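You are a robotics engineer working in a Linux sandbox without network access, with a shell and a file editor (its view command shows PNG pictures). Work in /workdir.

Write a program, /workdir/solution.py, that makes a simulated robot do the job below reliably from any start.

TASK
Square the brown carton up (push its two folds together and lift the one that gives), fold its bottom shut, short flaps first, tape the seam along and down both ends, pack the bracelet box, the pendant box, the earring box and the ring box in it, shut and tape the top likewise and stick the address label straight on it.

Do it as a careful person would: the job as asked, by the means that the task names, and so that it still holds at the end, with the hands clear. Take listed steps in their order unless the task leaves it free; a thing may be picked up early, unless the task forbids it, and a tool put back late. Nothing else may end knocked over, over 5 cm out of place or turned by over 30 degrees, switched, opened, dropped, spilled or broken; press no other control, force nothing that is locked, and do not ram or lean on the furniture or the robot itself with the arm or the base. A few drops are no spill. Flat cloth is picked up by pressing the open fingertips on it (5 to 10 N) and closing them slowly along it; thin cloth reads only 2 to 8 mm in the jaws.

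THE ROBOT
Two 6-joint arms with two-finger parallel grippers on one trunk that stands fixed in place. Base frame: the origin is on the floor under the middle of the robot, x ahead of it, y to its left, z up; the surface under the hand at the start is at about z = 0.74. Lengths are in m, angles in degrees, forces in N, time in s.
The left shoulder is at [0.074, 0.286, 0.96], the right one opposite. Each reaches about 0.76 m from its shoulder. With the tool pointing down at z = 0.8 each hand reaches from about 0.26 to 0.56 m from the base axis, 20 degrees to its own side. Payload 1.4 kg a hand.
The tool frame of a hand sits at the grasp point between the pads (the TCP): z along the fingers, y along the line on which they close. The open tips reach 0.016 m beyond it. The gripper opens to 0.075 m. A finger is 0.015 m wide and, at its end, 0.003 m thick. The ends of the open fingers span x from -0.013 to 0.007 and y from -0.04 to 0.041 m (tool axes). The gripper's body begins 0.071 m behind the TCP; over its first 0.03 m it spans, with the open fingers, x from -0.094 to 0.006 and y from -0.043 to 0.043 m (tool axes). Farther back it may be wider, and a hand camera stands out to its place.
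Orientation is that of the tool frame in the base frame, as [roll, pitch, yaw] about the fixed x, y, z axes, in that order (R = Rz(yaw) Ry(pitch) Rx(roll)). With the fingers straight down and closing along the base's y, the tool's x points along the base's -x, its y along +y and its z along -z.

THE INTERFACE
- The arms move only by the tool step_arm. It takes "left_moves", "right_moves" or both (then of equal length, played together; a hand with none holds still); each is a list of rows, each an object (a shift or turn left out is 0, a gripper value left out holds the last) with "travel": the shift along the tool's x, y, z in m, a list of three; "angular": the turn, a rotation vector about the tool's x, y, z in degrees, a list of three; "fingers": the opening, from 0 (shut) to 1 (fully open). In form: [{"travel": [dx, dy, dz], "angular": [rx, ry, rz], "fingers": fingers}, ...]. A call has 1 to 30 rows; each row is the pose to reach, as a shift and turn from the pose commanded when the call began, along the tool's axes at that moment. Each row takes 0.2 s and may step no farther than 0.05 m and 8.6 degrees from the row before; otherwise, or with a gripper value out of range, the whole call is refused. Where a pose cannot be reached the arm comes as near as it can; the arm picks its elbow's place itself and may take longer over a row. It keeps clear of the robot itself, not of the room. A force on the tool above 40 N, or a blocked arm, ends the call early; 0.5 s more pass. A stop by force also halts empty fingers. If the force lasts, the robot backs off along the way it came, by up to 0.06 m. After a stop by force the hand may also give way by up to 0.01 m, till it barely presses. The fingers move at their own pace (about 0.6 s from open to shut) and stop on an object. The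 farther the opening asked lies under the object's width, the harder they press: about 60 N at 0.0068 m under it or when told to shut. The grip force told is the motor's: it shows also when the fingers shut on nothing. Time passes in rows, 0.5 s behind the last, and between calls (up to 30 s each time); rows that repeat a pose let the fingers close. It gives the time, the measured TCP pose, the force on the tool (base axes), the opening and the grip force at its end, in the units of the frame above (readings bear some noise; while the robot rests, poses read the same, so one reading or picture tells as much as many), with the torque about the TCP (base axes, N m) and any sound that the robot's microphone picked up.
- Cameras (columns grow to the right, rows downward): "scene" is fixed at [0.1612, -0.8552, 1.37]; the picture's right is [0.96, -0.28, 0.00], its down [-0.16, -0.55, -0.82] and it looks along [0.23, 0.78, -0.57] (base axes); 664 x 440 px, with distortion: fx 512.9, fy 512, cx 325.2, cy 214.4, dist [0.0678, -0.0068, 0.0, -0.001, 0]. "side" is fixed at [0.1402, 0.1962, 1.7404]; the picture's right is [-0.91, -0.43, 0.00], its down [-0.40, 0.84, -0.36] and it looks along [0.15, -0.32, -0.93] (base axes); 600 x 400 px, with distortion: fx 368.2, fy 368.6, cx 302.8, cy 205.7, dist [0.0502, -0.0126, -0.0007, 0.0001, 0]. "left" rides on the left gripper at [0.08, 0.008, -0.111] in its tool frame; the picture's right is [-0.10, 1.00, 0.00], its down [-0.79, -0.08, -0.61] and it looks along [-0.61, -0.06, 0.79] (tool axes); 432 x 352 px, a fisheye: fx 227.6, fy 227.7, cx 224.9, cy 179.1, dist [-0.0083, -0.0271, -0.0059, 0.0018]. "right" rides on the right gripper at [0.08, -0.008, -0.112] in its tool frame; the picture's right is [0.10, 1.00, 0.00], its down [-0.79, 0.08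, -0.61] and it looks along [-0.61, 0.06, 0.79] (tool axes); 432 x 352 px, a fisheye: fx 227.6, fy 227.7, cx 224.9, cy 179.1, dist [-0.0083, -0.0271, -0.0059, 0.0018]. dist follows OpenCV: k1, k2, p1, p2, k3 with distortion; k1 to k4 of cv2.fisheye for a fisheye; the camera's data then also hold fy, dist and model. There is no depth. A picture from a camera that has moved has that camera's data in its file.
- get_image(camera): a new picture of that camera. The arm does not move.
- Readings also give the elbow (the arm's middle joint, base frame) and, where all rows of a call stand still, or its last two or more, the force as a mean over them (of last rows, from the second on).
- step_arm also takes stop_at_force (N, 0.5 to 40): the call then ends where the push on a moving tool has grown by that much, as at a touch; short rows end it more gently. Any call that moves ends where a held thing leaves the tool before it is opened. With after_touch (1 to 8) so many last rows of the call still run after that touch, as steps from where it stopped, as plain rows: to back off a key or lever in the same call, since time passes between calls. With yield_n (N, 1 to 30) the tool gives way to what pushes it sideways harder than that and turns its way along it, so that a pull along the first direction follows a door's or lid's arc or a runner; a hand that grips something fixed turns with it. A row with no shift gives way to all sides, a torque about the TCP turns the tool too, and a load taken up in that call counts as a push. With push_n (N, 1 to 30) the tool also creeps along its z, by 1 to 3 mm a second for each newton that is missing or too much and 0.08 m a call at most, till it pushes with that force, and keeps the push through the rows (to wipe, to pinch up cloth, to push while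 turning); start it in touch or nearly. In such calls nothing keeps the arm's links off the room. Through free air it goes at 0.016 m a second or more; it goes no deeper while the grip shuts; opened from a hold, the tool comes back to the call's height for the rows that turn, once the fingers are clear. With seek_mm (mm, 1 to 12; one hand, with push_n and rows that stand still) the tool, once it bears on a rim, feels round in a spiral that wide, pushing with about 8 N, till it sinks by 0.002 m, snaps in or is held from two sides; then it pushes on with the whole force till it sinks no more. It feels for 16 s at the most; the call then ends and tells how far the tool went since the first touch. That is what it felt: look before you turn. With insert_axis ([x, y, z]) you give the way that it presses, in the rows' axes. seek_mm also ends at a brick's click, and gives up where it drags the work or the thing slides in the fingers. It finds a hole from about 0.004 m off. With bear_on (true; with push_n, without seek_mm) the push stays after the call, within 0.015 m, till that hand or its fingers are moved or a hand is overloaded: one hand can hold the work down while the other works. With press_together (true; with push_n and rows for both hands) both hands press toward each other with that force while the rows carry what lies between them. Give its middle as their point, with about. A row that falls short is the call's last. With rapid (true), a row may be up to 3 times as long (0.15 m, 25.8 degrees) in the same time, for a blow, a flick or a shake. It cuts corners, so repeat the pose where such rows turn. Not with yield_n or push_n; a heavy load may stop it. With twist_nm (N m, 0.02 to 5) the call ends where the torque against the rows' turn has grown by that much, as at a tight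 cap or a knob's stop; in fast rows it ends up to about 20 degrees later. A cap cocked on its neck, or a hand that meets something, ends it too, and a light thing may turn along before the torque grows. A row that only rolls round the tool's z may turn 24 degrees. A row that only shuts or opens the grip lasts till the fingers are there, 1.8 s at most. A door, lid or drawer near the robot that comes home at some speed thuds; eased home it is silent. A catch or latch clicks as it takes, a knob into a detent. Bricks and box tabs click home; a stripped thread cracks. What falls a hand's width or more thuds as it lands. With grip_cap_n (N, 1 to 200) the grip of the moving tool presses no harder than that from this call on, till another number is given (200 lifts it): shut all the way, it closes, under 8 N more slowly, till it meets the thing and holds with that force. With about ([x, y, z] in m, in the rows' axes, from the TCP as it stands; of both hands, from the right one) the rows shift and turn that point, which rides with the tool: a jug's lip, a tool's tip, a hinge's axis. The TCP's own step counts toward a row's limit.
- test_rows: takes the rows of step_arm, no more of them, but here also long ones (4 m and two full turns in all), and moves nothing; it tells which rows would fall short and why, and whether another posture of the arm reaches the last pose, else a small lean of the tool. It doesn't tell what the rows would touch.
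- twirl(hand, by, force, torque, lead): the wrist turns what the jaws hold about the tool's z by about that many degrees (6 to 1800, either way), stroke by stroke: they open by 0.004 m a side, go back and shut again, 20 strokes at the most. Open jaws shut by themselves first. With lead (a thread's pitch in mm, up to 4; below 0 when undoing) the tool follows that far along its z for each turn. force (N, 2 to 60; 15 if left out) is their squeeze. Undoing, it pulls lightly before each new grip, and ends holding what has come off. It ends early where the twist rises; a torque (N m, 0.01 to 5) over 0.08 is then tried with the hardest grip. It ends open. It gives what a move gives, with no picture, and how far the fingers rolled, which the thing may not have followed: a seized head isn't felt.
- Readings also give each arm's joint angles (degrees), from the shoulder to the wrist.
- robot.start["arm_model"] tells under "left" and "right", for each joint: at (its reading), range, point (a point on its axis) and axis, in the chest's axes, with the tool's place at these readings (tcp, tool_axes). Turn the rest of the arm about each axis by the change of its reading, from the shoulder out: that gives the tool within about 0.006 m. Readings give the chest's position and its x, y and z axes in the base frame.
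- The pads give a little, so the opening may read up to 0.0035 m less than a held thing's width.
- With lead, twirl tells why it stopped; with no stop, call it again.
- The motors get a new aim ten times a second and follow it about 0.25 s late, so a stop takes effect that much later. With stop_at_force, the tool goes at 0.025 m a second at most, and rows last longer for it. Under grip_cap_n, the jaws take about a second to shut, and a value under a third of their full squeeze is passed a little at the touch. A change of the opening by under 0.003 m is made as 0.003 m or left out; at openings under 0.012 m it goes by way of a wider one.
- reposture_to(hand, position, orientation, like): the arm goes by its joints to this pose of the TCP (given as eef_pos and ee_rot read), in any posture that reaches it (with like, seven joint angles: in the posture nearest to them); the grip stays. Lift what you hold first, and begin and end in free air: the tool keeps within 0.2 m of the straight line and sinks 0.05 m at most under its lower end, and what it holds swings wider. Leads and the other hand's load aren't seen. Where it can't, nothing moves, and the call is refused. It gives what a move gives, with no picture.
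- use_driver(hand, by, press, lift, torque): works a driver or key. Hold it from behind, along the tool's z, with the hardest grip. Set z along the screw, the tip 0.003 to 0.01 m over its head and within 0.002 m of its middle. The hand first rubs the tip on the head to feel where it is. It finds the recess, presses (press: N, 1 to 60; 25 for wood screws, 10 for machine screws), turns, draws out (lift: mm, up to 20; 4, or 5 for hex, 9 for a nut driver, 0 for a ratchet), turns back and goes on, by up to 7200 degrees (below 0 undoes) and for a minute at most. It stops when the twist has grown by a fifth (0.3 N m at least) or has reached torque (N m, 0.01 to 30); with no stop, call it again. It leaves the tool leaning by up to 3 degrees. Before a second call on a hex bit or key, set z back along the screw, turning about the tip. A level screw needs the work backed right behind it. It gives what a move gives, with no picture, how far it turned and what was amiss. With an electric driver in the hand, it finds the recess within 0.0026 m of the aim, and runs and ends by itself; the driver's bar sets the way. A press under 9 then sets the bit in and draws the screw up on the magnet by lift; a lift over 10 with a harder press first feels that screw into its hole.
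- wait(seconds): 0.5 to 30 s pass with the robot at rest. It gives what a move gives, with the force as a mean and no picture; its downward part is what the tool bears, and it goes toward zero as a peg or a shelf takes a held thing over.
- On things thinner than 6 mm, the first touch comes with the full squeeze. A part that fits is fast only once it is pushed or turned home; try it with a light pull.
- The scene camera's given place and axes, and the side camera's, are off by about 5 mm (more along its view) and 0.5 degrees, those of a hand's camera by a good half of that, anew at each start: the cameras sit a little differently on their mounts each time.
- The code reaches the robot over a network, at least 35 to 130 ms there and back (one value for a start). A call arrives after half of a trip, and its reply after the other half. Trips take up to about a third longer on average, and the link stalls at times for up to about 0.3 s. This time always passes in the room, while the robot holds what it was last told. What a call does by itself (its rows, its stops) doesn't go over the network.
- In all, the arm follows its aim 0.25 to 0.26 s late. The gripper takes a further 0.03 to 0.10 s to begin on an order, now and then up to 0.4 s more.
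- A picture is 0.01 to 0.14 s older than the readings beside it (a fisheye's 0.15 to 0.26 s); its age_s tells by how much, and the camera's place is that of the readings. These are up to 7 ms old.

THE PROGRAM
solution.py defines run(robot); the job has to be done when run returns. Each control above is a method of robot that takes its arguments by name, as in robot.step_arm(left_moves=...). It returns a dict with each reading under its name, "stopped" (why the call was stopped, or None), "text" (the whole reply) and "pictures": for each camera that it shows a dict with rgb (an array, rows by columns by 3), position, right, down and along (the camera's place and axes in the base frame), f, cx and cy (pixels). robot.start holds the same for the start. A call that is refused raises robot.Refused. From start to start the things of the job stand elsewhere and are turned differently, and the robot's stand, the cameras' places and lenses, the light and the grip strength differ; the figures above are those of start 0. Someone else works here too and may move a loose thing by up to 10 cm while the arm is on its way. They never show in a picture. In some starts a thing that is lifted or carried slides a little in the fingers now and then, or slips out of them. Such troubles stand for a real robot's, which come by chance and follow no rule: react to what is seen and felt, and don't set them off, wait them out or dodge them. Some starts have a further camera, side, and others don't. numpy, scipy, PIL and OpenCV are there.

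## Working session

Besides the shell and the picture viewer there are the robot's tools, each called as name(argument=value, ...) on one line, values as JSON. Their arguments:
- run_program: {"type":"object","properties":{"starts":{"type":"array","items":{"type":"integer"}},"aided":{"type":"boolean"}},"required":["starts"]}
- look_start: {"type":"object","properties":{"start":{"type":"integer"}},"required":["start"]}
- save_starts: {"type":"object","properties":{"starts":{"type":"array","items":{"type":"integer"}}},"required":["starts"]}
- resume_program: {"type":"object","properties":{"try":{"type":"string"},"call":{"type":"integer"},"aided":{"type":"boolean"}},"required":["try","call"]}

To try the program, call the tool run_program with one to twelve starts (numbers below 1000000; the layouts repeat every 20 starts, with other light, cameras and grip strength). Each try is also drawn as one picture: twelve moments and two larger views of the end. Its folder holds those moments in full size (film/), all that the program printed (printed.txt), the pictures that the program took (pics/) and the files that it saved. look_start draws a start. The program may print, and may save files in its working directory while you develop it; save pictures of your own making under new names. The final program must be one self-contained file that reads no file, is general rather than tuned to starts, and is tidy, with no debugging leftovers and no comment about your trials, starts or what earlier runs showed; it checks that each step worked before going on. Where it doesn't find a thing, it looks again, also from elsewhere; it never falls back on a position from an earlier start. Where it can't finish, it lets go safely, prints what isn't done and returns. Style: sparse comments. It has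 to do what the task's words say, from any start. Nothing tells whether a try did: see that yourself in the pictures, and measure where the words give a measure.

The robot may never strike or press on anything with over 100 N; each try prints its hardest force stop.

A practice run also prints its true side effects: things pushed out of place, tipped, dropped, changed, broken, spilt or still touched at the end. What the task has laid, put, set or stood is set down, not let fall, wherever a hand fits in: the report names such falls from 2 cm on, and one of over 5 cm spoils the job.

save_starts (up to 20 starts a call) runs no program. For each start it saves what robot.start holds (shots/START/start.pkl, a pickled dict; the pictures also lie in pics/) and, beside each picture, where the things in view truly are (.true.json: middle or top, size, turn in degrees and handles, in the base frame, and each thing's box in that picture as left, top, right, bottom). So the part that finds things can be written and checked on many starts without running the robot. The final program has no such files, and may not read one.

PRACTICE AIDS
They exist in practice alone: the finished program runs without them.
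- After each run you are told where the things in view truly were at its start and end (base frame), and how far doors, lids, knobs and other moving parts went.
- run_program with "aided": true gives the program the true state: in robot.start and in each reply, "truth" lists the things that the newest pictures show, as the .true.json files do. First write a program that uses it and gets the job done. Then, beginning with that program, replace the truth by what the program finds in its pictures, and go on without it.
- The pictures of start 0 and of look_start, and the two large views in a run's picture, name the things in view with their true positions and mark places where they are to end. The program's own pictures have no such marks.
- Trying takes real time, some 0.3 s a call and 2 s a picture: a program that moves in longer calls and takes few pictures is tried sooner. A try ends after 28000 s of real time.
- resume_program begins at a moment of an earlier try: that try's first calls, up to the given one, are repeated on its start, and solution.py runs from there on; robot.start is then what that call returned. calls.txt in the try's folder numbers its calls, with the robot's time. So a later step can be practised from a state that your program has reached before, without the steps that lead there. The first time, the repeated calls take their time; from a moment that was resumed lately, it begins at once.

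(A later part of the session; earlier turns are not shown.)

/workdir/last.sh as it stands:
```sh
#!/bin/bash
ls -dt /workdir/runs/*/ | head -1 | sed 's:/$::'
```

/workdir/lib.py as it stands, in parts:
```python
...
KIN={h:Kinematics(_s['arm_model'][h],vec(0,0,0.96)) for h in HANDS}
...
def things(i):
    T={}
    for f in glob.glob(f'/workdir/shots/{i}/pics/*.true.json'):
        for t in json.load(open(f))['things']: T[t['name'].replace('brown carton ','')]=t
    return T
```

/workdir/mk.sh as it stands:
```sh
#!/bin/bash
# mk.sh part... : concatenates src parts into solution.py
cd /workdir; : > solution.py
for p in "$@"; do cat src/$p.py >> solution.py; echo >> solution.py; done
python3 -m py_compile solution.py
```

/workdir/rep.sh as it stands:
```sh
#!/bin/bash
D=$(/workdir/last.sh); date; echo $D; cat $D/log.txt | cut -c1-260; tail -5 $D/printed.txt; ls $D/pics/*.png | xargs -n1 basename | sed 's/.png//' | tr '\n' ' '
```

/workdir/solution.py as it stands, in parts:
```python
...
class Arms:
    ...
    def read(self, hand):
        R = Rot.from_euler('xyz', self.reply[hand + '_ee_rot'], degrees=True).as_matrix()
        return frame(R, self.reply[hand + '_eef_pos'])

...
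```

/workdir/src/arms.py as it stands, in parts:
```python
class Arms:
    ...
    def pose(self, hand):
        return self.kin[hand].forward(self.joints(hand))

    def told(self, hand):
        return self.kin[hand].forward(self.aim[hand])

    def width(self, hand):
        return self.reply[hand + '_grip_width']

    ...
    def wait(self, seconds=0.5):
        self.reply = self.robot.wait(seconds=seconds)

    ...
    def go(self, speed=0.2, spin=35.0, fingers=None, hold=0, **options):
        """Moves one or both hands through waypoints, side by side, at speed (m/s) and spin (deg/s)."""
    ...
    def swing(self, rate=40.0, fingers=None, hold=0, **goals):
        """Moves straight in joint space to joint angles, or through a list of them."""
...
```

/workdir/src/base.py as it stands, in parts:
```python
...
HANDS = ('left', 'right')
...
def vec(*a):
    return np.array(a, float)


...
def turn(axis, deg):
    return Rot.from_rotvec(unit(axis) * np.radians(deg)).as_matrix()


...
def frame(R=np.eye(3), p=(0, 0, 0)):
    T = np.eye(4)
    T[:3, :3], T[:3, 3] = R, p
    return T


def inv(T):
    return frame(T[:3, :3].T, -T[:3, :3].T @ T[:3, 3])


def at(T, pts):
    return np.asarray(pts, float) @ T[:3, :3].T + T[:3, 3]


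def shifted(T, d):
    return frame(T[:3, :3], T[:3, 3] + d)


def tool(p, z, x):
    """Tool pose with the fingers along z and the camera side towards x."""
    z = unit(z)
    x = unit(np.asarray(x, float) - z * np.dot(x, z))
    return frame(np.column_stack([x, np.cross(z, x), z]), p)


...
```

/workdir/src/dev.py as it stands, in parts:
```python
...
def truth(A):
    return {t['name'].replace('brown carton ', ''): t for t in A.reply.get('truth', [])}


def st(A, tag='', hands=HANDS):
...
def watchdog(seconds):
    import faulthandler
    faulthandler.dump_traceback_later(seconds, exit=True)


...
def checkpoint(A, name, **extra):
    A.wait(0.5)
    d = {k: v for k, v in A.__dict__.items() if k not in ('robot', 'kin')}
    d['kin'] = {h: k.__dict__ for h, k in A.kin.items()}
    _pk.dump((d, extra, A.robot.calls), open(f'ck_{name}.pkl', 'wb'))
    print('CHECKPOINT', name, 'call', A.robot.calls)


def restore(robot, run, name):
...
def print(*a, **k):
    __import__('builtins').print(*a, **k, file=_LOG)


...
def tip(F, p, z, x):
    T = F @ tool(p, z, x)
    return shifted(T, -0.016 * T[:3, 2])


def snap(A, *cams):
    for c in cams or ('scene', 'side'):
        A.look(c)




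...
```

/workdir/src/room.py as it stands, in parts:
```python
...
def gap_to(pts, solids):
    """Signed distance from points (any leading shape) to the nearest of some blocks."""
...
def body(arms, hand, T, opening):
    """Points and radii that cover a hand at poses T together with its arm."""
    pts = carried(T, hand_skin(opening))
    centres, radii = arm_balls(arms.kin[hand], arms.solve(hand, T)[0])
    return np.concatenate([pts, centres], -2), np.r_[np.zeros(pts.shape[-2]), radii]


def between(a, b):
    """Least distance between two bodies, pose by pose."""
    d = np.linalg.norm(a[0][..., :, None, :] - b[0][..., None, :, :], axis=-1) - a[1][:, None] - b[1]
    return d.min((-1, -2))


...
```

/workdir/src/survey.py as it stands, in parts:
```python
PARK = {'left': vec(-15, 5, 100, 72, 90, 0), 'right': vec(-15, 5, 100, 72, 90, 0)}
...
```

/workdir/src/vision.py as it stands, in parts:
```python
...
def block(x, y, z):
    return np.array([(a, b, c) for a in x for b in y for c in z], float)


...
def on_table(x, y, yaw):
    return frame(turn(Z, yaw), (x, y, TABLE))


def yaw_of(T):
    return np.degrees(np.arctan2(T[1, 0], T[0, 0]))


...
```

View /workdir/start0/pics/000_scene.png

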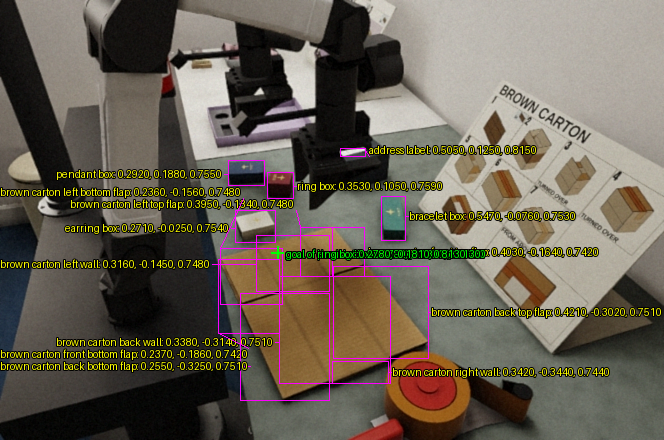

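```bash
cd /workdir; cat maps.py; cat t.py; python3 - <<'E'
exec(open('lib.py').read())
T=things(17)
for k,v in T.items(): P(k,{a:b for a,b in v.items() if a not in('name','box')})
P(KIN['left'].limits,KIN['right'].limits,KIN['left'].hand,KIN['left'].neck)
E
ls v; grep -n "CORN=" runs/028_start17/solution.py
```

```text
exec(open('lib.py').read())
import builtins; P=builtins.print
ims=[]
S=380
def px(p): return (int((0.42-p[1])*S), int((0.8-p[0])*S))
def rect(im,c,size,yaw,col):
    T=on_table(c[0],c[1],yaw); pts=at(T,[(sx*size[0]/2,sy*size[1]/2,0) for sx,sy in((-1,-1),(1,-1),(1,1),(-1,1))])
    cv2.polylines(im,[np.array([px(p) for p in pts])],True,col,1)
for i in range(20):
    T=things(i); im=np.full((int(0.8*S),int(1.1*S),3),255,np.uint8)
    if i==8: 
        for n,t in T.items(): P(n,{k:v for k,v in t.items() if k not in('name','box')})
    cv2.rectangle(im,px((0.163,0.42)),px((0,-0.68)),(200,200,200),-1)
    for y in(0.3,-0.3): cv2.circle(im,px((0.06,y)),int(0.475*S),(220,220,160),1); cv2.circle(im,px((0.06,y)),4,(0,0,0),-1)
    t=T['inside']; c=vec(*t['top'])+turn(Z,t['yaw'])@vec(0.07,0.042,0); rect(im,c,(0.34,0.239),t['yaw'],(0,90,160))
    for n,t in T.items():
        c=t.get('centre',t.get('top'))
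        if n.endswith(' box') and 'size' in t: rect(im,c,t['size'],t['yaw'],(0,140,0))
        if 'feeder' in n or 'label' in n or 'gun' in n or 'board' in n: rect(im,c,t['size'],t['yaw'],(0,0,220))
    cv2.putText(im,str(i),(4,16),0,0.6,(0,0,0),1); cv2.rectangle(im,(0,0),im.shape[1::-1],(0,0,0),1)
    ims.append(im)
tile(ims,4)
exec(open('lib.py').read()); exec(open('src/room.py').read())
A=Arms.__new__(Arms); A.kin=KIN; A.offset={h:np.zeros(6) for h in HANDS}
P([len(s) for s in SKINS.values()])
def grasp(side,cone,az,sx,c=(0,0)):
    # carton frame: x=a, y=b, z=c ; side=-1 left wall
    lean=turn(X,az)@Y; n=-side*X
    z=n*np.cos(np.radians(cone))+lean*np.sin(np.radians(cone)); x=sx*(lean*np.cos(np.radians(cone))-n*np.sin(np.radians(cone)))
    T=tool((side*0.1035,*c),z,x); return shifted(T,-0.016*T[:3,2])
def Kpose(x,y,yaw,ang,lift):
    R=turn(Z,yaw)@turn(X,ang); h=np.abs(R[2,1])*0.1195+np.abs(R[2,2])*0.0735
    return frame(R,(x,y,TABLE+h+lift))
for (a0,a1) in ((0,-90),(-90,0),(-90,-180),(0,90),(-180,-270)):
  for x,y,yaw in ((0.36,-0.15,-90),(0.42,-0.15,-90),(0.47,-0.15,-90),(0.42,-0.15,-70),(0.42,-0.05,-90),(0.42,-0.22,-90)):
    Ks=np.array([Kpose(x,y,yaw,a,0.01) for a in np.linspace(a0,a1,5)]); s=''
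    for h,side in (('left',-1),('right',1)):
        opts=[(cone,az,sx) for cone in (0,15,30,45,55) for az in range(0,360,20) for sx in (1,-1)]
        T=np.array([Ks@grasp(side,*o) for o in opts])
        e=ease(A,h,T,0.05,[solid(frame(p=(0.5,0,0.74)),0.6,2,0.08)]).min(1)
        own=np.array([gap_to(at(grasp(side,*o),hand_skin(0.05,0.02)),[solid(np.eye(4),0.207,0.239,0.147)]).min() for o in opts])
        e=np.minimum(e,own*3); i=e.argmax(); s+=f' {h} {opts[i]} {e[i]*1000:.0f}'
    P(a0,a1,x,y,yaw,s)
brown carton {'centre': [0.468, -0.131, 0.742], 'size': [0.2, 0.096, 0.004], 'yaw': -91.0, 'tilt': 0, 'foot_top_z': [0.74, 0.743]}
bracelet box {'centre': [0.666, -0.05, 0.753], 'size': [0.12, 0.042, 0.026], 'yaw': 44.0, 'tilt': 0, 'foot_top_z': [0.74, 0.766]}
inside {'top': [0.426, -0.131, 0.813], 'size': [0.188, 0.128], 'yaw': -91.0}
pendant box {'centre': [0.543, 0.116, 0.755], 'size': [0.056, 0.08, 0.03], 'yaw': 130.0, 'tilt': 0, 'foot_top_z': [0.74, 0.77]}
earring box {'centre': [0.398, 0.126, 0.754], 'size': [0.052, 0.066, 0.028], 'yaw': -22.0, 'tilt': 0, 'foot_top_z': [0.74, 0.768]}
ring box {'centre': [0.356, 0.236, 0.759], 'size': [0.05, 0.05, 0.038], 'yaw': -83.0, 'tilt': 0, 'foot_top_z': [0.74, 0.778]}
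address label {'centre': [0.639, 0.101, 0.815], 'size': [0.06, 0.1, 0.0], 'yaw': -88.0, 'tilt': 0, 'foot_top_z': [0.814, 0.816]}
front bottom flap {'centre': [0.384, -0.13, 0.742], 'handles': [[0.358, -0.097, 0.742]], 'moves': 'turns', 'axis': [0.02, 1.0, 0.0], 'pivot': [0.42, -0.131, 0.742], 'now': 0.0, 'shut_open': [90.0, 0.0]}
left bottom flap {'centre': [0.389, -0.1, 0.748], 'handles': [[0.361, -0.122, 0.749]], 'moves': 'turns', 'axis': [-0.02, -1.0, 0.03], 'pivot': [0.424, -0.101, 0.748], 'now': 0.0, 'shut_open': [90.0, 0.0]}
back bottom flap {'centre': [0.382, -0.27, 0.751], 'handles': [[0.355, -0.302, 0.751]], 'moves': 'turns', 'axis': [-0.02, -1.0, 0.0], 'pivot': [0.418, -0.271, 0.751], 'now': 0.0, 'shut_open': [90.0, 0.0]}
care box {'centre': [0.475, 0.455, 0.755], 'size': [0.2, 0.26, 0.03], 'yaw': -90.0, 'tilt': 0, 'foot_top_z': [0.74, 0.77]}
left wall {'centre': [0.469, -0.101, 0.748], 'moves': 'turns', 'axis': [-1.0, 0.02, 0.0], 'pivot': [0.468, -0.171, 0.749], 'now': 2.0, 'shut_open': [90.0, 0.0]}
right bottom flap {'centre': [0.386, -0.3, 0.744], 'handles': [[0.359, -0.277, 0.743]], 'moves': 'turns', 'axis': [0.02, 1.0, -0.03], 'pivot': [0.421, -0.301, 0.744], 'now': -0.0, 'shut_open': [90.0, 0.0]}
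back wall {'centre': [0.466, -0.271, 0.751], 'moves': 'turns', 'axis': [-1.0, 0.02, 0.0], 'pivot': [0.465, -0.371, 0.749], 'now': 178.0, 'shut_open': [90.0, 0.0]}
right wall {'centre': [0.466, -0.302, 0.744], 'moves': 'turns', 'axis': [-1.0, 0.02, 0.0], 'pivot': [0.467, -0.231, 0.743], 'now': 2.0, 'shut_open': [90.0, 0.0]}
left top flap {'centre': [0.549, -0.103, 0.748], 'handles': [[0.576, -0.103, 0.748]], 'moves': 'turns', 'axis': [0.02, 1.0, -0.03], 'pivot': [0.513, -0.102, 0.748], 'now': 0.0, 'shut_open': [90.0, 0.0]}
[[-148.  173.]
 [ -88.  118.]
 [   2.  175.]
 [ -88.   88.]
 [   2.  178.]
 [-118.  118.]] [[-148.  173.]
 [ -88.  118.]
 [   2.  175.]
 [ -88.   88.]
 [   2.  178.]
 [-118.  118.]] [0.044  0.0001 0.1662] 0.07400351748862932
a.png
all_scene0.png
all_scene1.png
all_side0.png
all_side1.png
board.png
m.png
s0_left.png
s0_right.png
s0_scene.png
s0_side.png
639:CORN=block((-0.005,0.007),(-0.0025,0.0025),(0.016,))
```

```bash
cd /workdir; sed -i "s/    if i==8: /    if i==-8: /" maps.py; python3 maps.py
```

```text
(no output)
```

View /workdir/v/a.png

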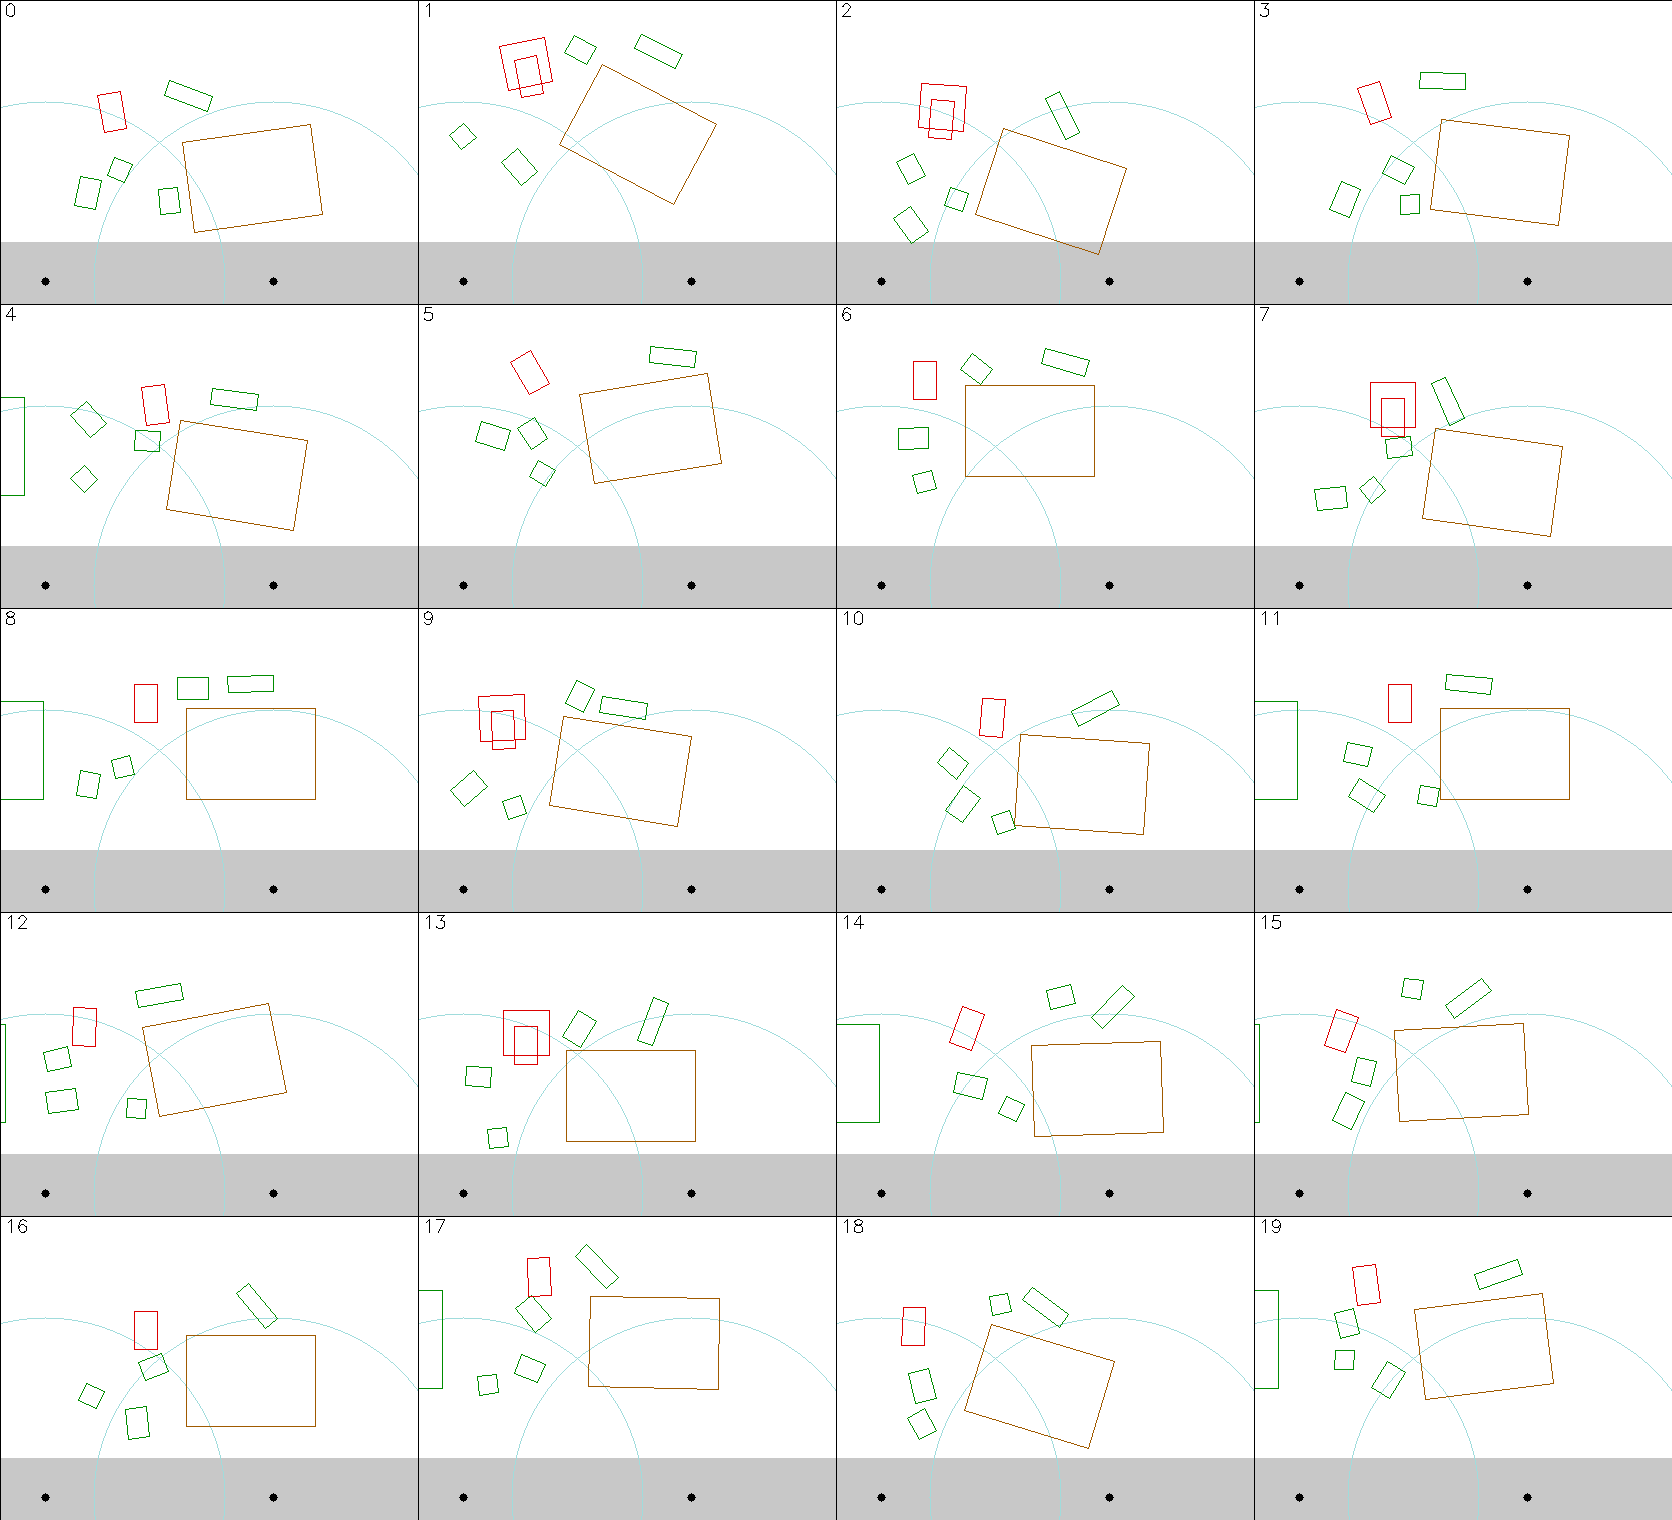

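```bash
cd /workdir; cat > src/carton.py <<'E'
LONG, WIDE, FLAP, BOARD = 0.2, 0.14, 0.0715, 0.0035
WALLS = ('front', 'right', 'back', 'left')


def plates(skew=90.0, bottom=(0, 0, 0, 0), top=(0, 0, 0, 0)):
    """Pose and size of each wall and flap, seen from the front wall: x along it, y towards the top, z inwards."""
    out, corner = {}, vec(-LONG / 2, 0, BOARD)
    for i, name in enumerate(WALLS):
        length, half = ((LONG, 0.048), (WIDE, 0.044))[i % 2]
        R = turn(Y, -(skew * (i % 2) + 180 * (i // 2)))
        wall = frame(R, corner + R @ vec(length / 2, 0, -BOARD / 2))
        corner = corner + R[:, 0] * length
        out[name + ' wall'] = wall, vec(length, 2 * half, BOARD)
        for end, side, folds in (('bottom', -1, bottom), ('top', 1, top)):
            hinge = frame(turn(X, side * folds[i]), (0, side * half, 0))
            out[f'{name} {end} flap'] = wall @ hinge @ frame(p=(0, side * FLAP / 2, 0)), vec(length - 0.005, FLAP, BOARD)
    return out
E
cat >> src/dev.py <<'E'


def carton_truth(A, show=True):
    T = truth(A)
    skew = T['right wall']['now'] if 'right wall' in T else T['left wall']['now'] if 'left wall' in T else 180 - T['back wall']['now']
    f = {e: [T.get(f'{w} {e} flap', {}).get('now', np.nan) for w in WALLS] for e in ('bottom', 'top')}
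    M = plates(skew, np.nan_to_num(f['bottom']), np.nan_to_num(f['top'])); M['brown carton'] = M['front wall']
    names = [n for n in M if n in T]
    a = np.array([M[n][0][:3, 3] for n in names]); b = np.array([T[n]['centre'] for n in names])
    R = Rot.align_vectors(b - b.mean(0), a - a.mean(0))[0].as_matrix()
    F = frame(R, b.mean(0) - R @ a.mean(0)); err = np.abs(at(F, a) - b).max()
    F = getattr(A, 'M', np.eye(4)) @ F
    if show: print(f"    carton c{np.round(at(F,(0,0,0.0735)),3)} rpy{np.round(Rot.from_matrix(F[:3,:3]).as_euler('xyz',degrees=True),1)} skew {skew:.0f} bot{f['bottom']} top{f['top']} n{len(names)} err{err*1000:.1f}")
    return F, skew
E
cat > src/x.py <<'E'
CORN=block((-0.005,0.007),(-0.0025,0.0025),(0.016,))
def run(robot):
    watchdog(900)
    A,e=restore(robot,'027_start17','sq'); F=e['F']
    F0=_pk.load(open('/workdir/runs/026_start17/ck_cal.pkl','rb'))[1]['F']; A.M=F0@inv(on_table(0.468,-0.131,-91.0))
    TL=tool((0,0,0),(0.3,0.42,-1),(-1,0.15,0)); cl=CORN[np.argmax(at(TL,CORN)@vec(0,1,-0.5))]
    def C(t,F,b=-0.095):
        o=np.interp(t,(40,90),(0.0,0.005)); r=np.interp(t,(40,90),(0.13,0.115)); t=np.radians(t)
        return tip(F,(0.1+r*np.cos(t)+o*np.sin(t),b,0.003+r*np.sin(t)-o*np.cos(t)),(-0.5,0.1,-1),-Y)
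    T=A.told('left'); p=at(T,cl); N=F@tool((0,0,0),(0.3,0.8,-1),(-1,0.15,0))
    A.go(left=shifted(N,p-at(N,cl)),spin=15,hold=1); st(A,'lean'); snap(A,'side'); carton_truth(A)
    A.go(right=[C(t,F) for t in range(20,91,5)],speed=0.08,hold=1); snap(A,'side'); A.wait(); st(A,'90'); carton_truth(A)
    d=F[:3,0]*0.08; F=shifted(F,d)
    A.go(left=shifted(A.told('left'),d),right=C(90,F),speed=0.04,hold=1,push=dict(left=-Z*9+F[:3,0]*5)); st(A,'drag'); carton_truth(A)
    A.go(left=A.told('left'),hold=1,push=dict(left=-Z*12)); st(A,'press'); carton_truth(A);  print(F[:3,3],yaw_of(F))
    for top in (138,144):
        A.go(right=[C(t,F) for t in range(90,top+1,6)],speed=0.06,hold=1); st(A,f't{top}'); carton_truth(A); snap(A)
        A.go(right=[C(t,F) for t in range(top,64,-5)],speed=0.1,hold=1); A.wait(); carton_truth(A)
    A.go(left=A.told('left'),push=dict(left=0*Z))
    A.go(left=shifted(A.told('left'),F[:3,:3]@vec(0,-0.025,0.02)),speed=0.05)
    A.go(left=shifted(A.told('left'),vec(0,0.05,0.2)),right=shifted(A.told('right'),vec(0,-0.05,0.1)))
    A.swing(**PARK); snap(A); carton_truth(A)
    checkpoint(A,'side')
E
./mk.sh base arms vision survey room carton dev x
```

```text
(no output)
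```

resume_program(try="027_start17", call=47, aided=true)

```text
start 17: the program ran to its end; ended at 110 s after 24 calls; force stops 0; side effects: none; picture: runs/033_start17/film.png
truly, at the start (base frame, m): brown carton middle [0.468, -0.131, 0.742], turned -91.0 degrees; bracelet box middle [0.666, -0.05, 0.753], turned 44.0 degrees; brown carton inside top [0.426, -0.131, 0.813], turned -91.0 degrees; pendant box middle [0.543, 0.116, 0.755], turned 130.0 degrees; earring box middle [0.398, 0.126, 0.754], turned -22.0 degrees; ring box middle [0.356, 0.236, 0.759], turned -83.0 degrees; address label middle [0.639, 0.101, 0.815], turned -88.0 degrees; brown carton front bottom flap middle [0.384, -0.13, 0.742], turned to 0.0 degrees (shut 90.0, open 0.0); brown carton left bottom flap middle [0.389, -0.1, 0.748], turned to 0.0 degrees (shut 90.0, open 0.0); brown carton back bottom flap middle [0.382, -0.27, 0.751], turned to 0.0 degrees (shut 90.0, open 0.0); care box middle [0.475, 0.455, 0.755], turned -90.0 degrees; brown carton left wall middle [0.469, -0.101, 0.748], turned to 2.0 degrees (shut 90.0, open 0.0); brown carton right bottom flap middle [0.386, -0.3, 0.744], turned to -0.0 degrees (shut 90.0, open 0.0); brown carton back wall middle [0.466, -0.271, 0.751], turned to 178.0 degrees (shut 90.0, open 0.0); brown carton right wall middle [0.466, -0.302, 0.744], turned to 2.0 degrees (shut 90.0, open 0.0); brown carton left top flap middle [0.549, -0.103, 0.748], turned to 0.0 degrees (shut 90.0, open 0.0)
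truly, at the end (base frame, m): brown carton middle [0.489, -0.131, 0.742], turned -94.0 degrees; bracelet box middle [0.667, -0.049, 0.753], turned 45.0 degrees; brown carton inside top [0.447, -0.128, 0.813], turned -94.0 degrees; pendant box middle [0.543, 0.116, 0.755], turned 130.0 degrees; earring box middle [0.398, 0.126, 0.754], turned -22.0 degrees; ring box middle [0.356, 0.236, 0.759], turned -83.0 degrees; address label middle [0.639, 0.101, 0.815], turned -88.0 degrees; brown carton back bottom flap middle [0.397, -0.245, 0.817], turned to -0.0 degrees (shut 90.0, open 0.0); brown carton right bottom flap middle [0.399, -0.286, 0.779], turned to 1.3 degrees (shut 90.0, open 0.0); brown carton back wall middle [0.481, -0.25, 0.817], turned to 149.1 degrees (shut 90.0, open 0.0); care box middle [0.475, 0.455, 0.755], turned -90.0 degrees; brown carton right wall middle [0.479, -0.291, 0.778], turned to 30.9 degrees (shut 90.0, open 0.0); red tape gun middle [0.509, -0.485, 0.769], turned 21.0 degrees; brown carton back top flap middle [0.565, -0.256, 0.817], turned to 0.0 degrees (shut 90.0, open 0.0); brown carton right top flap middle [0.558, -0.296, 0.778], turned to -0.0 degrees (shut 90.0, open 0.0); brown carton front bottom flap middle [0.405, -0.125, 0.742], turned to 0.0 degrees (shut 90.0, open 0.0)
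truly, parts that move: brown carton front bottom flap turns from 90 (shut) to 0 (open) degrees: 0 at the start, -0.2 to 0 on the way, 0 at the end; brown carton left bottom flap turns from 90 (shut) to 0 (open) degrees: 0 at the start, 0 to 0.1 on the way, 0.1 at the end; brown carton back bottom flap turns from 90 (shut) to 0 (open) degrees: 0 at the start, -1.2 to 0 on the way, -0 at the end; brown carton left wall turns from 90 (shut) to 0 (open) degrees: 2 at the start, 2 to 84 on the way, 30.9 at the end; brown carton right bottom flap turns from 90 (shut) to 0 (open) degrees: -0 at the start, -0 to 5.5 on the way, 1.3 at the end; brown carton back wall turns from 90 (shut) to 0 (open) degrees: 178 at the start, 96 to 178 on the way, 149.1 at the end; brown carton right wall turns from 90 (shut) to 0 (open) degrees: 2 at the start, 2 to 84 on the way, 30.9 at the end; brown carton left top flap turns from 90 (shut) to 0 (open) degrees: 0 at the start, 0 to 0 on the way, 0 at the end
```

```bash
cd /workdir; ./rep.sh
```

```text
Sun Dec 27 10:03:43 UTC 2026
/workdir/runs/033_start17
[77.4] lean stop=None | l p[ 0.356 -0.133  0.76 ] lag[ 0 -4  2] 1.4d F[-2  0 14] w0.0 | r p[ 0.391 -0.367  0.795] lag[  4 -16  -5] 3.2d F[ 0 -6 -6] w0.0
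    carton c[ 0.486 -0.125  0.814] rpy[  0.   -0.1 -88.4] skew 17 bot[-0.1, 1.9, -0.8, 0.1] top[nan, nan, nan, 0.0] n9 err0.5
[81.5] 90 stop=None | l p[ 0.356 -0.132  0.759] lag[ 0 -3  1] 1.8d F[-2  0 13] w0.0 | r p[ 0.388 -0.245  0.87 ] lag[ 0 -7 -3] 1.6d F[ 8 -4  0] w0.0
    carton c[ 0.486 -0.124  0.814] rpy[  0.2   0.  -88. ] skew 84 bot[-0.1, 5.5, -1.2, 0.1] top[nan, nan, 0.0, 0.0] n10 err0.6
[84.5] drag stop=None | l p[ 0.36  -0.201  0.761] lag[4 7 3] 3.1d F[-1 14 10] w0.0 | r p[ 0.386 -0.318  0.872] lag[-1  0 -1] 0.5d F[-8  3 -1] w0.0
    carton c[ 0.498 -0.126  0.814] rpy[ -0.1   0.1 -92.2] skew 36 bot[-0.2, 1.3, -1.1, 0.1] top[nan, nan, 0.0, nan] n9 err0.6
[85.5] press stop=None | l p[ 0.361 -0.198  0.759] lag[ 5 11  1] 3.8d F[ 2 -8  8] w0.0 | r p[ 0.386 -0.317  0.872] lag[-1  0  0] 0.4d F[-7  4  0] w0.0
    carton c[ 0.498 -0.126  0.814] rpy[ -0.1  -0.  -92.2] skew 34 bot[-0.2, 1.3, -1.1, 0.1] top[nan, nan, 0.0, nan] n9 err0.6
[ 0.4836 -0.2059  0.74  ] -90.100933819143
   TEXT 55 the left forearm leant on something, up to 5 N
[88.1] t138 stop=None | l p[ 0.361 -0.198  0.759] lag[ 5 11  1] 3.8d F[ 2 -7 10] w0.0 | r p[ 0.385 -0.234  0.839] lag[-2 -3  1] 0.8d F[ 2 -4  6] w0.0
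    carton c[ 0.499 -0.125  0.814] rpy[  0.   -0.1 -92.5] skew 32 bot[0.0, 1.3, -0.2, 0.1] top[nan, nan, 0.0, 0.0] n10 err0.6
   TEXT 58 the left forearm leant on something, up to 5 N
    carton c[ 0.499 -0.125  0.814] rpy[ -0.2  -0.1 -92.6] skew 32 bot[0.0, 1.3, -0.2, 0.1] top[nan, -0.0, nan, nan] n9 err0.5
   TEXT 60 the left forearm leant on something, up to 11 N
[95.0] t144 stop=None | l p[ 0.361 -0.198  0.759] lag[ 5 11  1] 4.0d F[ 1 -4 11] w0.0 | r p[ 0.383 -0.235  0.837] lag[ -4 -12   8] 1.3d F[  3 -10  11] w0.0
    carton c[ 0.499 -0.125  0.814] rpy[  0.   -0.1 -92.7] skew 31 bot[0.0, 1.3, -0.0, 0.1] top[nan, -0.0, 0.0, nan] n10 err0.5
   TEXT 63 the left forearm leant on something, up to 11 N
    carton c[ 0.499 -0.125  0.814] rpy[  0.1   0.  -92.6] skew 31 bot[0.0, 1.3, -0.0, 0.1] top[nan, -0.0, nan, nan] n9 err0.5
MISS right -1.2 [-27.  32.  70.  87.  64. -28.]
    carton c[ 0.499 -0.125  0.814] rpy[ -0.    0.  -92.7] skew 31 bot[0.0, 1.3, -0.0, nan] top[nan, -0.0, 0.0, nan] n8 err0.6
CHECKPOINT side call 71
065_side 068_side 074_scene 075_side 080_scene 081_side 090_scene 091_side 
```

View /workdir/runs/033_start17/film.png

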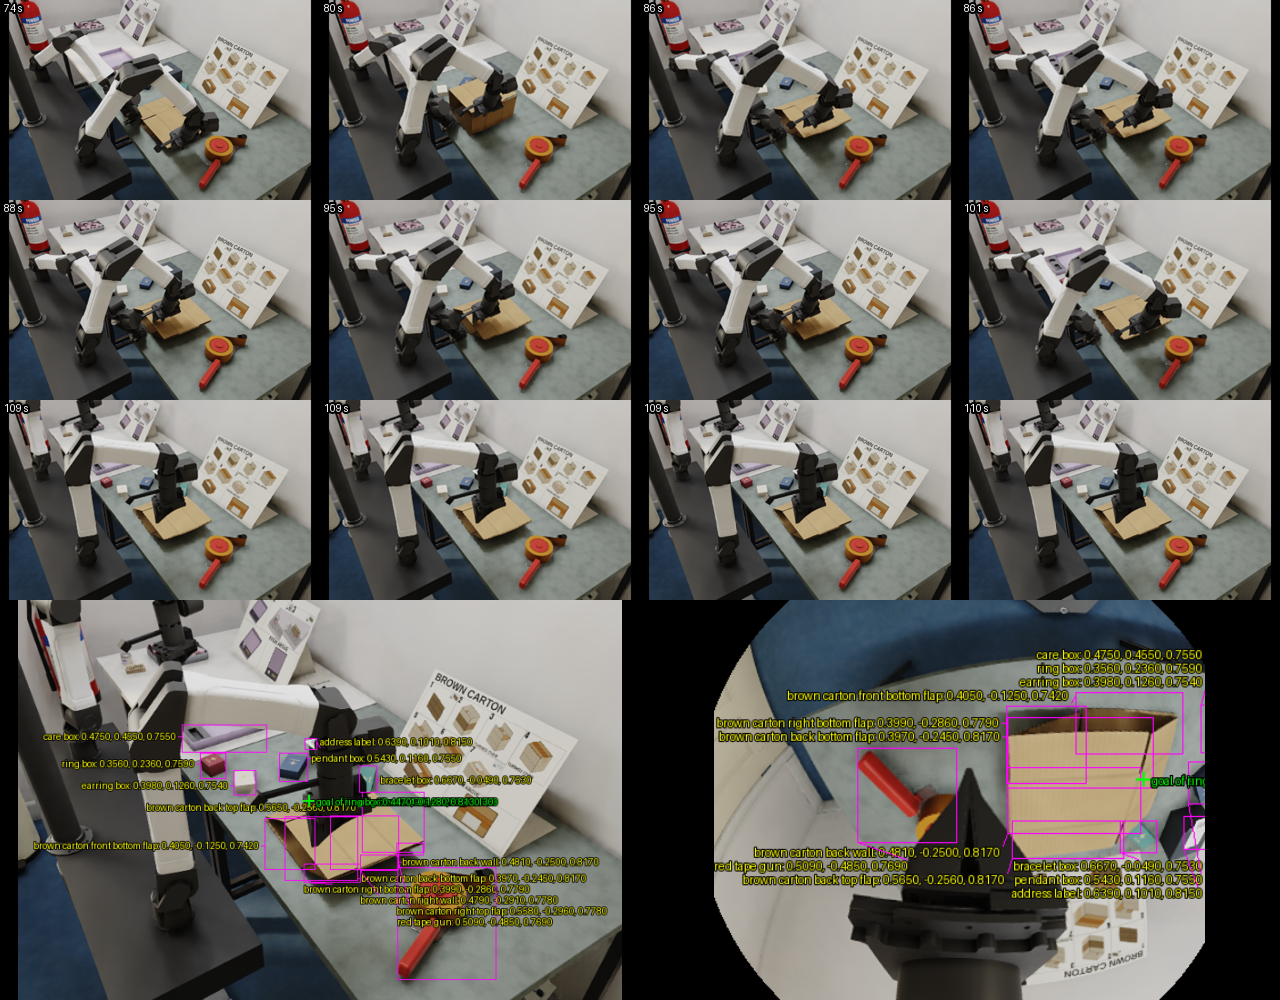

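```bash
cd /workdir
cat > src/x.py <<'E'
CORN=block((-0.005,0.007),(-0.0025,0.0025),(0.016,))
def clear(A):
    b=[body(A,h,A.pose(h),A.width(h)) for h in HANDS]; print('    hands apart',round(between(*b),3),'platform',[round((gap_to(x[0],[PLATFORM])-x[1])[-6:].min(),3) for x in b],[round(gap_to(x[0][:-8],[PLATFORM]).min(),3) for x in b])
def run(robot):
    watchdog(900)
    A,e=restore(robot,'027_start17','sq'); F=e['F']
    F0=_pk.load(open('/workdir/runs/026_start17/ck_cal.pkl','rb'))[1]['F']; A.M=F0@inv(on_table(0.468,-0.131,-91.0))
    TL=tool((0,0,0),(0.3,0.42,-1),(-1,0.15,0)); cl=CORN[np.argmax(at(TL,CORN)@vec(0,1,-0.5))]
    def C(t,F,b=-0.095):
        o=np.interp(t,(40,90),(0.0,0.005)); r=np.interp(t,(40,90),(0.13,0.115)); t=np.radians(t)
        return tip(F,(0.1+r*np.cos(t)+o*np.sin(t),b,0.003+r*np.sin(t)-o*np.cos(t)),(-0.5,0.1,-1),-Y)
    T=A.told('left'); p=at(T,cl); N=F@tool((0,0,0),(0.3,0.8,-1),(-1,0.15,0))
    A.go(left=shifted(N,p-at(N,cl)),spin=15,hold=1)
    A.go(right=[C(t,F) for t in range(20,116,5)],speed=0.08,hold=1); snap(A,'side'); A.wait(); st(A,'115'); carton_truth(A); clear(A)
    A.go(right=[C(t,F) for t in range(115,34,-5)],speed=0.1,hold=1)
    def release():
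        A.go(left=A.told('left'),push=dict(left=0*Z))
        A.go(left=shifted(A.told('left'),F[:3,:3]@vec(0,-0.02,0.015)),speed=0.05)
        A.go(left=shifted(A.told('left'),vec(0,0.05,0.2)),right=shifted(A.told('right'),vec(0,-0.03,0.06)))
    release(); snap(A); F,t=carton_truth(A); t=np.radians(t)
    P=lambda da,z: tip(F,(-0.1+0.05/np.tan(t)+da,0,z),(0.35,0,-1),X)
    A.go(left=[P(-0.025,0.2),P(-0.025,0.053)],fingers=0.06); A.go(left=P(0.075,0.053),speed=0.06,hold=1); st(A,'pushed'); snap(A,'side'); carton_truth(A)
    A.go(left=[P(0.05,0.06),P(0.0,0.2)],fingers=0); snap(A); F,t=carton_truth(A)
    checkpoint(A,'rest')
    N=tool((0,0,0),(0.3,0.8,-1),(-1,0.15,0))
    L=lambda a,b,z: F@shifted(N,vec(a,b,z)-at(N,cl))
    A.go(left=[L(-0.04,-0.15,0.17),L(-0.04,-0.135,0.03),L(-0.04,-0.108,0.025)],right=[shifted(C(t-15,F,-0.02),0.12*Z),C(t-15,F,-0.02)],hold=1); st(A,'near'); clear(A)
    A.go(left=L(-0.04,-0.108,0.007),speed=0.03,hold=2,push=dict(left=-Z*12)); st(A,'pin'); snap(A,'side'); carton_truth(A); clear(A)
    for top in (138,144):
        A.go(right=[C(u,F,-0.02) for u in np.arange(t-15,top+1,3)],speed=0.08,hold=1); st(A,f't{top}'); carton_truth(A); clear(A); snap(A)
        A.go(right=[C(u,F,-0.02) for u in range(top,64,-5)],speed=0.1,hold=1); A.wait(); carton_truth(A); t=80
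    release()
    A.swing(**PARK); snap(A); carton_truth(A)
    checkpoint(A,'side')
E
./mk.sh base arms vision survey room carton dev x
```

```text
(no output)
```

resume_program(try="027_start17", call=47, aided=true)

```text
start 17: the program ran to its end; ended at 130 s after 37 calls; force stops 0; side effects: none; picture: runs/034_start17/film.png
truly, at the start (base frame, m): brown carton middle [0.468, -0.131, 0.742], turned -91.0 degrees; bracelet box middle [0.666, -0.05, 0.753], turned 44.0 degrees; brown carton inside top [0.426, -0.131, 0.813], turned -91.0 degrees; pendant box middle [0.543, 0.116, 0.755], turned 130.0 degrees; earring box middle [0.398, 0.126, 0.754], turned -22.0 degrees; ring box middle [0.356, 0.236, 0.759], turned -83.0 degrees; address label middle [0.639, 0.101, 0.815], turned -88.0 degrees; brown carton front bottom flap middle [0.384, -0.13, 0.742], turned to 0.0 degrees (shut 90.0, open 0.0); brown carton left bottom flap middle [0.389, -0.1, 0.748], turned to 0.0 degrees (shut 90.0, open 0.0); brown carton back bottom flap middle [0.382, -0.27, 0.751], turned to 0.0 degrees (shut 90.0, open 0.0); care box middle [0.475, 0.455, 0.755], turned -90.0 degrees; brown carton left wall middle [0.469, -0.101, 0.748], turned to 2.0 degrees (shut 90.0, open 0.0); brown carton right bottom flap middle [0.386, -0.3, 0.744], turned to -0.0 degrees (shut 90.0, open 0.0); brown carton back wall middle [0.466, -0.271, 0.751], turned to 178.0 degrees (shut 90.0, open 0.0); brown carton right wall middle [0.466, -0.302, 0.744], turned to 2.0 degrees (shut 90.0, open 0.0); brown carton left top flap middle [0.549, -0.103, 0.748], turned to 0.0 degrees (shut 90.0, open 0.0)
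truly, at the end (base frame, m): brown carton middle [0.48, -0.128, 0.742], turned -89.0 degrees; bracelet box middle [0.666, -0.05, 0.753], turned 44.0 degrees; brown carton inside top [0.438, -0.128, 0.814], turned -89.0 degrees; pendant box middle [0.543, 0.116, 0.755], turned 130.0 degrees; earring box middle [0.398, 0.126, 0.754], turned -22.0 degrees; ring box middle [0.356, 0.236, 0.759], turned -83.0 degrees; address label middle [0.639, 0.101, 0.815], turned -88.0 degrees; brown carton right bottom flap middle [0.402, -0.238, 0.813], turned to 1.3 degrees (shut 90.0, open 0.0); brown carton back bottom flap middle [0.397, -0.146, 0.885], turned to -1.1 degrees (shut 90.0, open 0.0); care box middle [0.475, 0.455, 0.755], turned -90.0 degrees; brown carton right wall middle [0.482, -0.238, 0.813], turned to 83.1 degrees (shut 90.0, open 0.0); brown carton back wall middle [0.481, -0.144, 0.884], turned to 96.9 degrees (shut 90.0, open 0.0); red tape gun middle [0.509, -0.485, 0.769], turned 21.0 degrees; brown carton right top flap middle [0.562, -0.237, 0.813], turned to -0.0 degrees (shut 90.0, open 0.0); brown carton front bottom flap middle [0.397, -0.129, 0.742], turned to -0.0 degrees (shut 90.0, open 0.0); brown carton back top flap middle [0.565, -0.143, 0.884], turned to 0.0 degrees (shut 90.0, open 0.0)
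truly, parts that move: brown carton front bottom flap turns from 90 (shut) to 0 (open) degrees: 0 at the start, -0.1 to 0 on the way, -0 at the end; brown carton left bottom flap turns from 90 (shut) to 0 (open) degrees: 0 at the start, 0 to 0.1 on the way, 0.1 at the end; brown carton back bottom flap turns from 90 (shut) to 0 (open) degrees: 0 at the start, -1.2 to 0 on the way, -1.1 at the end; brown carton left wall turns from 90 (shut) to 0 (open) degrees: 2 at the start, 2 to 135 on the way, 83.1 at the end; brown carton right bottom flap turns from 90 (shut) to 0 (open) degrees: -0 at the start, -0 to 5.9 on the way, 1.3 at the end; brown carton back wall turns from 90 (shut) to 0 (open) degrees: 178 at the start, 45 to 178 on the way, 96.9 at the end; brown carton right wall turns from 90 (shut) to 0 (open) degrees: 2 at the start, 2 to 135 on the way, 83.1 at the end; brown carton left top flap turns from 90 (shut) to 0 (open) degrees: 0 at the start, 0 to 0 on the way, 0 at the end
```

```bash
cd /workdir; ./rep.sh
```

```text
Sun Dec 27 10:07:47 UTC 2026
/workdir/runs/034_start17
[82.0] 115 stop=None | l p[ 0.357 -0.132  0.76 ] lag[ 0 -3  1] 2.0d F[-1  0 13] w0.0 | r p[ 0.386 -0.194  0.862] lag[-1 -5 -1] 1.7d F[ 0 -2  5] w0.0
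    carton c[ 0.487 -0.122  0.814] rpy[ -0.    0.  -87.6] skew 111 bot[-0.1, 5.9, -1.1, 0.1] top[nan, -0.0, 0.0, nan] n10 err0.6
    hands apart 0.022 platform [np.float64(0.051), np.float64(0.264)] [np.float64(0.046), np.float64(0.139)]
    carton c[ 0.487 -0.122  0.814] rpy[ -0.2   0.1 -87.7] skew 54 bot[-0.1, 1.4, -1.1, 0.1] top[nan, -0.0, nan, nan] n9 err0.6
MISS left -61.4 [  37.   21.   97.   34.   72. -177.]
   TEXT 58 left hand out of reach, approached as far as the arm can: row 17 (row 17: joint 6 at its end (1 is at the shoulder); short by 0.003 m and 8.0 degrees)
MISS left -64.5 [  37.   43.   80.   39.   69. -180.]
   TEXT 59 left hand out of reach, approached as far as the arm can: row 10 (row 10: joint 6 at its end (1 is at the shoulder); short by 0.003 m and 8.0 degrees)
[95.4] pushed stop=None | l p[ 0.471 -0.035  0.842] lag[0 0 0] 0.0d F[-10   5   0] w60.1 | r p[ 0.386 -0.369  0.891] lag[-1  0  0] 0.5d F[ 0  1 -3] w0.0
    carton c[ 0.487 -0.122  0.814] rpy[ -0.1   0.1 -87.7] skew 54 bot[-0.1, 1.4, -1.1, 0.1] top[0.0, nan, nan, 0.0] n10 err0.7
MISS left -63.7 [  36.   51.   71.   45.   71. -179.]
   TEXT 61 left hand out of reach, approached as far as the arm can: row 10 (row 10: joint 6 at its end (1 is at the shoulder); short by 0.004 m and 8.0 degrees)
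    carton c[ 0.487 -0.122  0.814] rpy[ -0.1   0.1 -87.7] skew 54 bot[-0.1, 1.4, -1.1, 0.1] top[nan, nan, 0.0, 0.0] n10 err0.7
CHECKPOINT rest call 64
MISS right -0.6 [-13.  46.  50.  86.  63. -15.]
[103.3] near stop=None | l p[ 0.367 -0.083  0.768] lag[ 3  7 -9] 1.2d F[-4  6  3] w0.0 | r p[ 0.475 -0.331  0.839] lag[1 0 0] 0.3d F[0 0 2] w0.0
    hands apart 0.165 platform [np.float64(0.07), np.float64(0.246)] [np.float64(0.067), np.float64(0.213)]
[104.9] pin stop=None | l p[ 0.366 -0.086  0.76 ] lag[2 4 1] 1.5d F[-5  6 18] w0.0 | r p[ 0.475 -0.331  0.839] lag[1 0 0] 0.3d F[-1  0  2] w0.0
    carton c[ 0.492 -0.124  0.814] rpy[ -0.1   0.  -88.5] skew 53 bot[-0.1, 1.4, -1.1, 0.1] top[nan, nan, 0.0, nan] n9 err0.5
    hands apart 0.162 platform [np.float64(0.062), np.float64(0.246)] [np.float64(0.057), np.float64(0.213)]
[108.4] t138 stop=None | l p[ 0.366 -0.086  0.759] lag[2 4 1] 1.8d F[-5  7 17] w0.0 | r p[ 0.468 -0.159  0.84 ] lag[  1 -11   2] 1.6d F[ 2 -4  6] w0.0
    carton c[ 0.492 -0.124  0.814] rpy[ -0.1  -0.1 -88.2] skew 135 bot[-0.1, 1.4, -1.1, 0.1] top[0.0, nan, 0.0, nan] n10 err0.5
    hands apart 0.06 platform [np.float64(0.061), np.float64(0.261)] [np.float64(0.056), np.float64(0.206)]
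    carton c[ 0.492 -0.124  0.814] rpy[  0.   -0.  -88.1] skew 78 bot[-0.1, 1.3, -1.1, 0.1] top[nan, -0.0, 0.0, nan] n10 err0.5
[115.1] t144 stop=None | l p[ 0.366 -0.086  0.759] lag[2 4 0] 2.0d F[-4  5 16] w0.0 | r p[ 0.466 -0.156  0.842] lag[  0 -15  11] 2.1d F[ 2 -6 10] w0.0
    carton c[ 0.493 -0.124  0.814] rpy[ -0.1  -0.1 -88.1] skew 135 bot[-0.1, 1.3, -1.1, 0.1] top[0.0, -0.0, nan, nan] n10 err0.5
    hands apart 0.059 platform [np.float64(0.061), np.float64(0.26)] [np.float64(0.056), np.float64(0.206)]
    carton c[ 0.493 -0.124  0.814] rpy[  0.1  -0.  -88. ] skew 84 bot[-0.1, 1.3, -1.1, 0.1] top[nan, -0.0, 0.0, nan] n10 err0.6
    carton c[ 0.491 -0.122  0.813] rpy[ -0.1  -0.1 -88.3] skew 83 bot[-0.0, 1.3, -1.1, nan] top[nan, -0.0, 0.0, nan] n8 err0.4
CHECKPOINT side call 84
067_side 074_scene 075_side 079_side 081_scene 082_side 087_side 089_scene 090_side 095_scene 096_side 104_scene 105_side 
```

```bash
cd /workdir; python3 - <<'E'
s=open('src/x.py').read()
i=s.index("    A,e=restore"); 
s=s[:i]+'''    A,e=restore(robot,'034_start17','rest'); snap(A); F,t=carton_truth(A)
    TL=tool((0,0,0),(0.3,0.42,-1),(-1,0.15,0)); cl=CORN[np.argmax(at(TL,CORN)@vec(0,1,-0.5))]
    def C(t,F,b=-0.095):
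        o=np.interp(t,(40,90),(0.0,0.005)); r=np.interp(t,(40,90),(0.13,0.115)); t=np.radians(t)
        return tip(F,(0.1+r*np.cos(t)+o*np.sin(t),b,0.003+r*np.sin(t)-o*np.cos(t)),(-0.5,0.2,-1),-Y)
    N=tool((0,0,0),(0.3,0.8,-1),(-1,0.15,0))
    L=lambda a,b,z: F@shifted(N,vec(a,b,z)-at(N,cl))
    A.go(left=[L(-0.04,-0.15,0.17),L(-0.04,-0.135,0.03),L(-0.04,-0.108,0.025)],right=[shifted(C(t-15,F,-0.02),0.12*Z),C(t-15,F,-0.02)],hold=1)
    A.go(left=L(-0.04,-0.108,0.007),speed=0.03,hold=2,push=dict(left=-Z*12)); snap(A,'side')
    for top,dwell in ((113,0.5),(113,5),(113,30),(113,30),(123,0.5),(123,10)):
        A.go(right=[C(u,F,-0.02) for u in np.arange(40,top+1,1)],speed=0.1,hold=1); A.wait(dwell); print(top,dwell,round(carton_truth(A,False)[1],1),end=' -> ')
        A.go(right=[C(u,F,-0.02) for u in range(top,39,-5)],speed=0.1,hold=1)
        for w in (0.5,3): A.wait(w); print(round(carton_truth(A,False)[1],1),end=' ')
        print()
'''
open('src/x.py','w').write(s)
E
./mk.sh base arms vision survey room carton dev x
```

```text
(no output)
```

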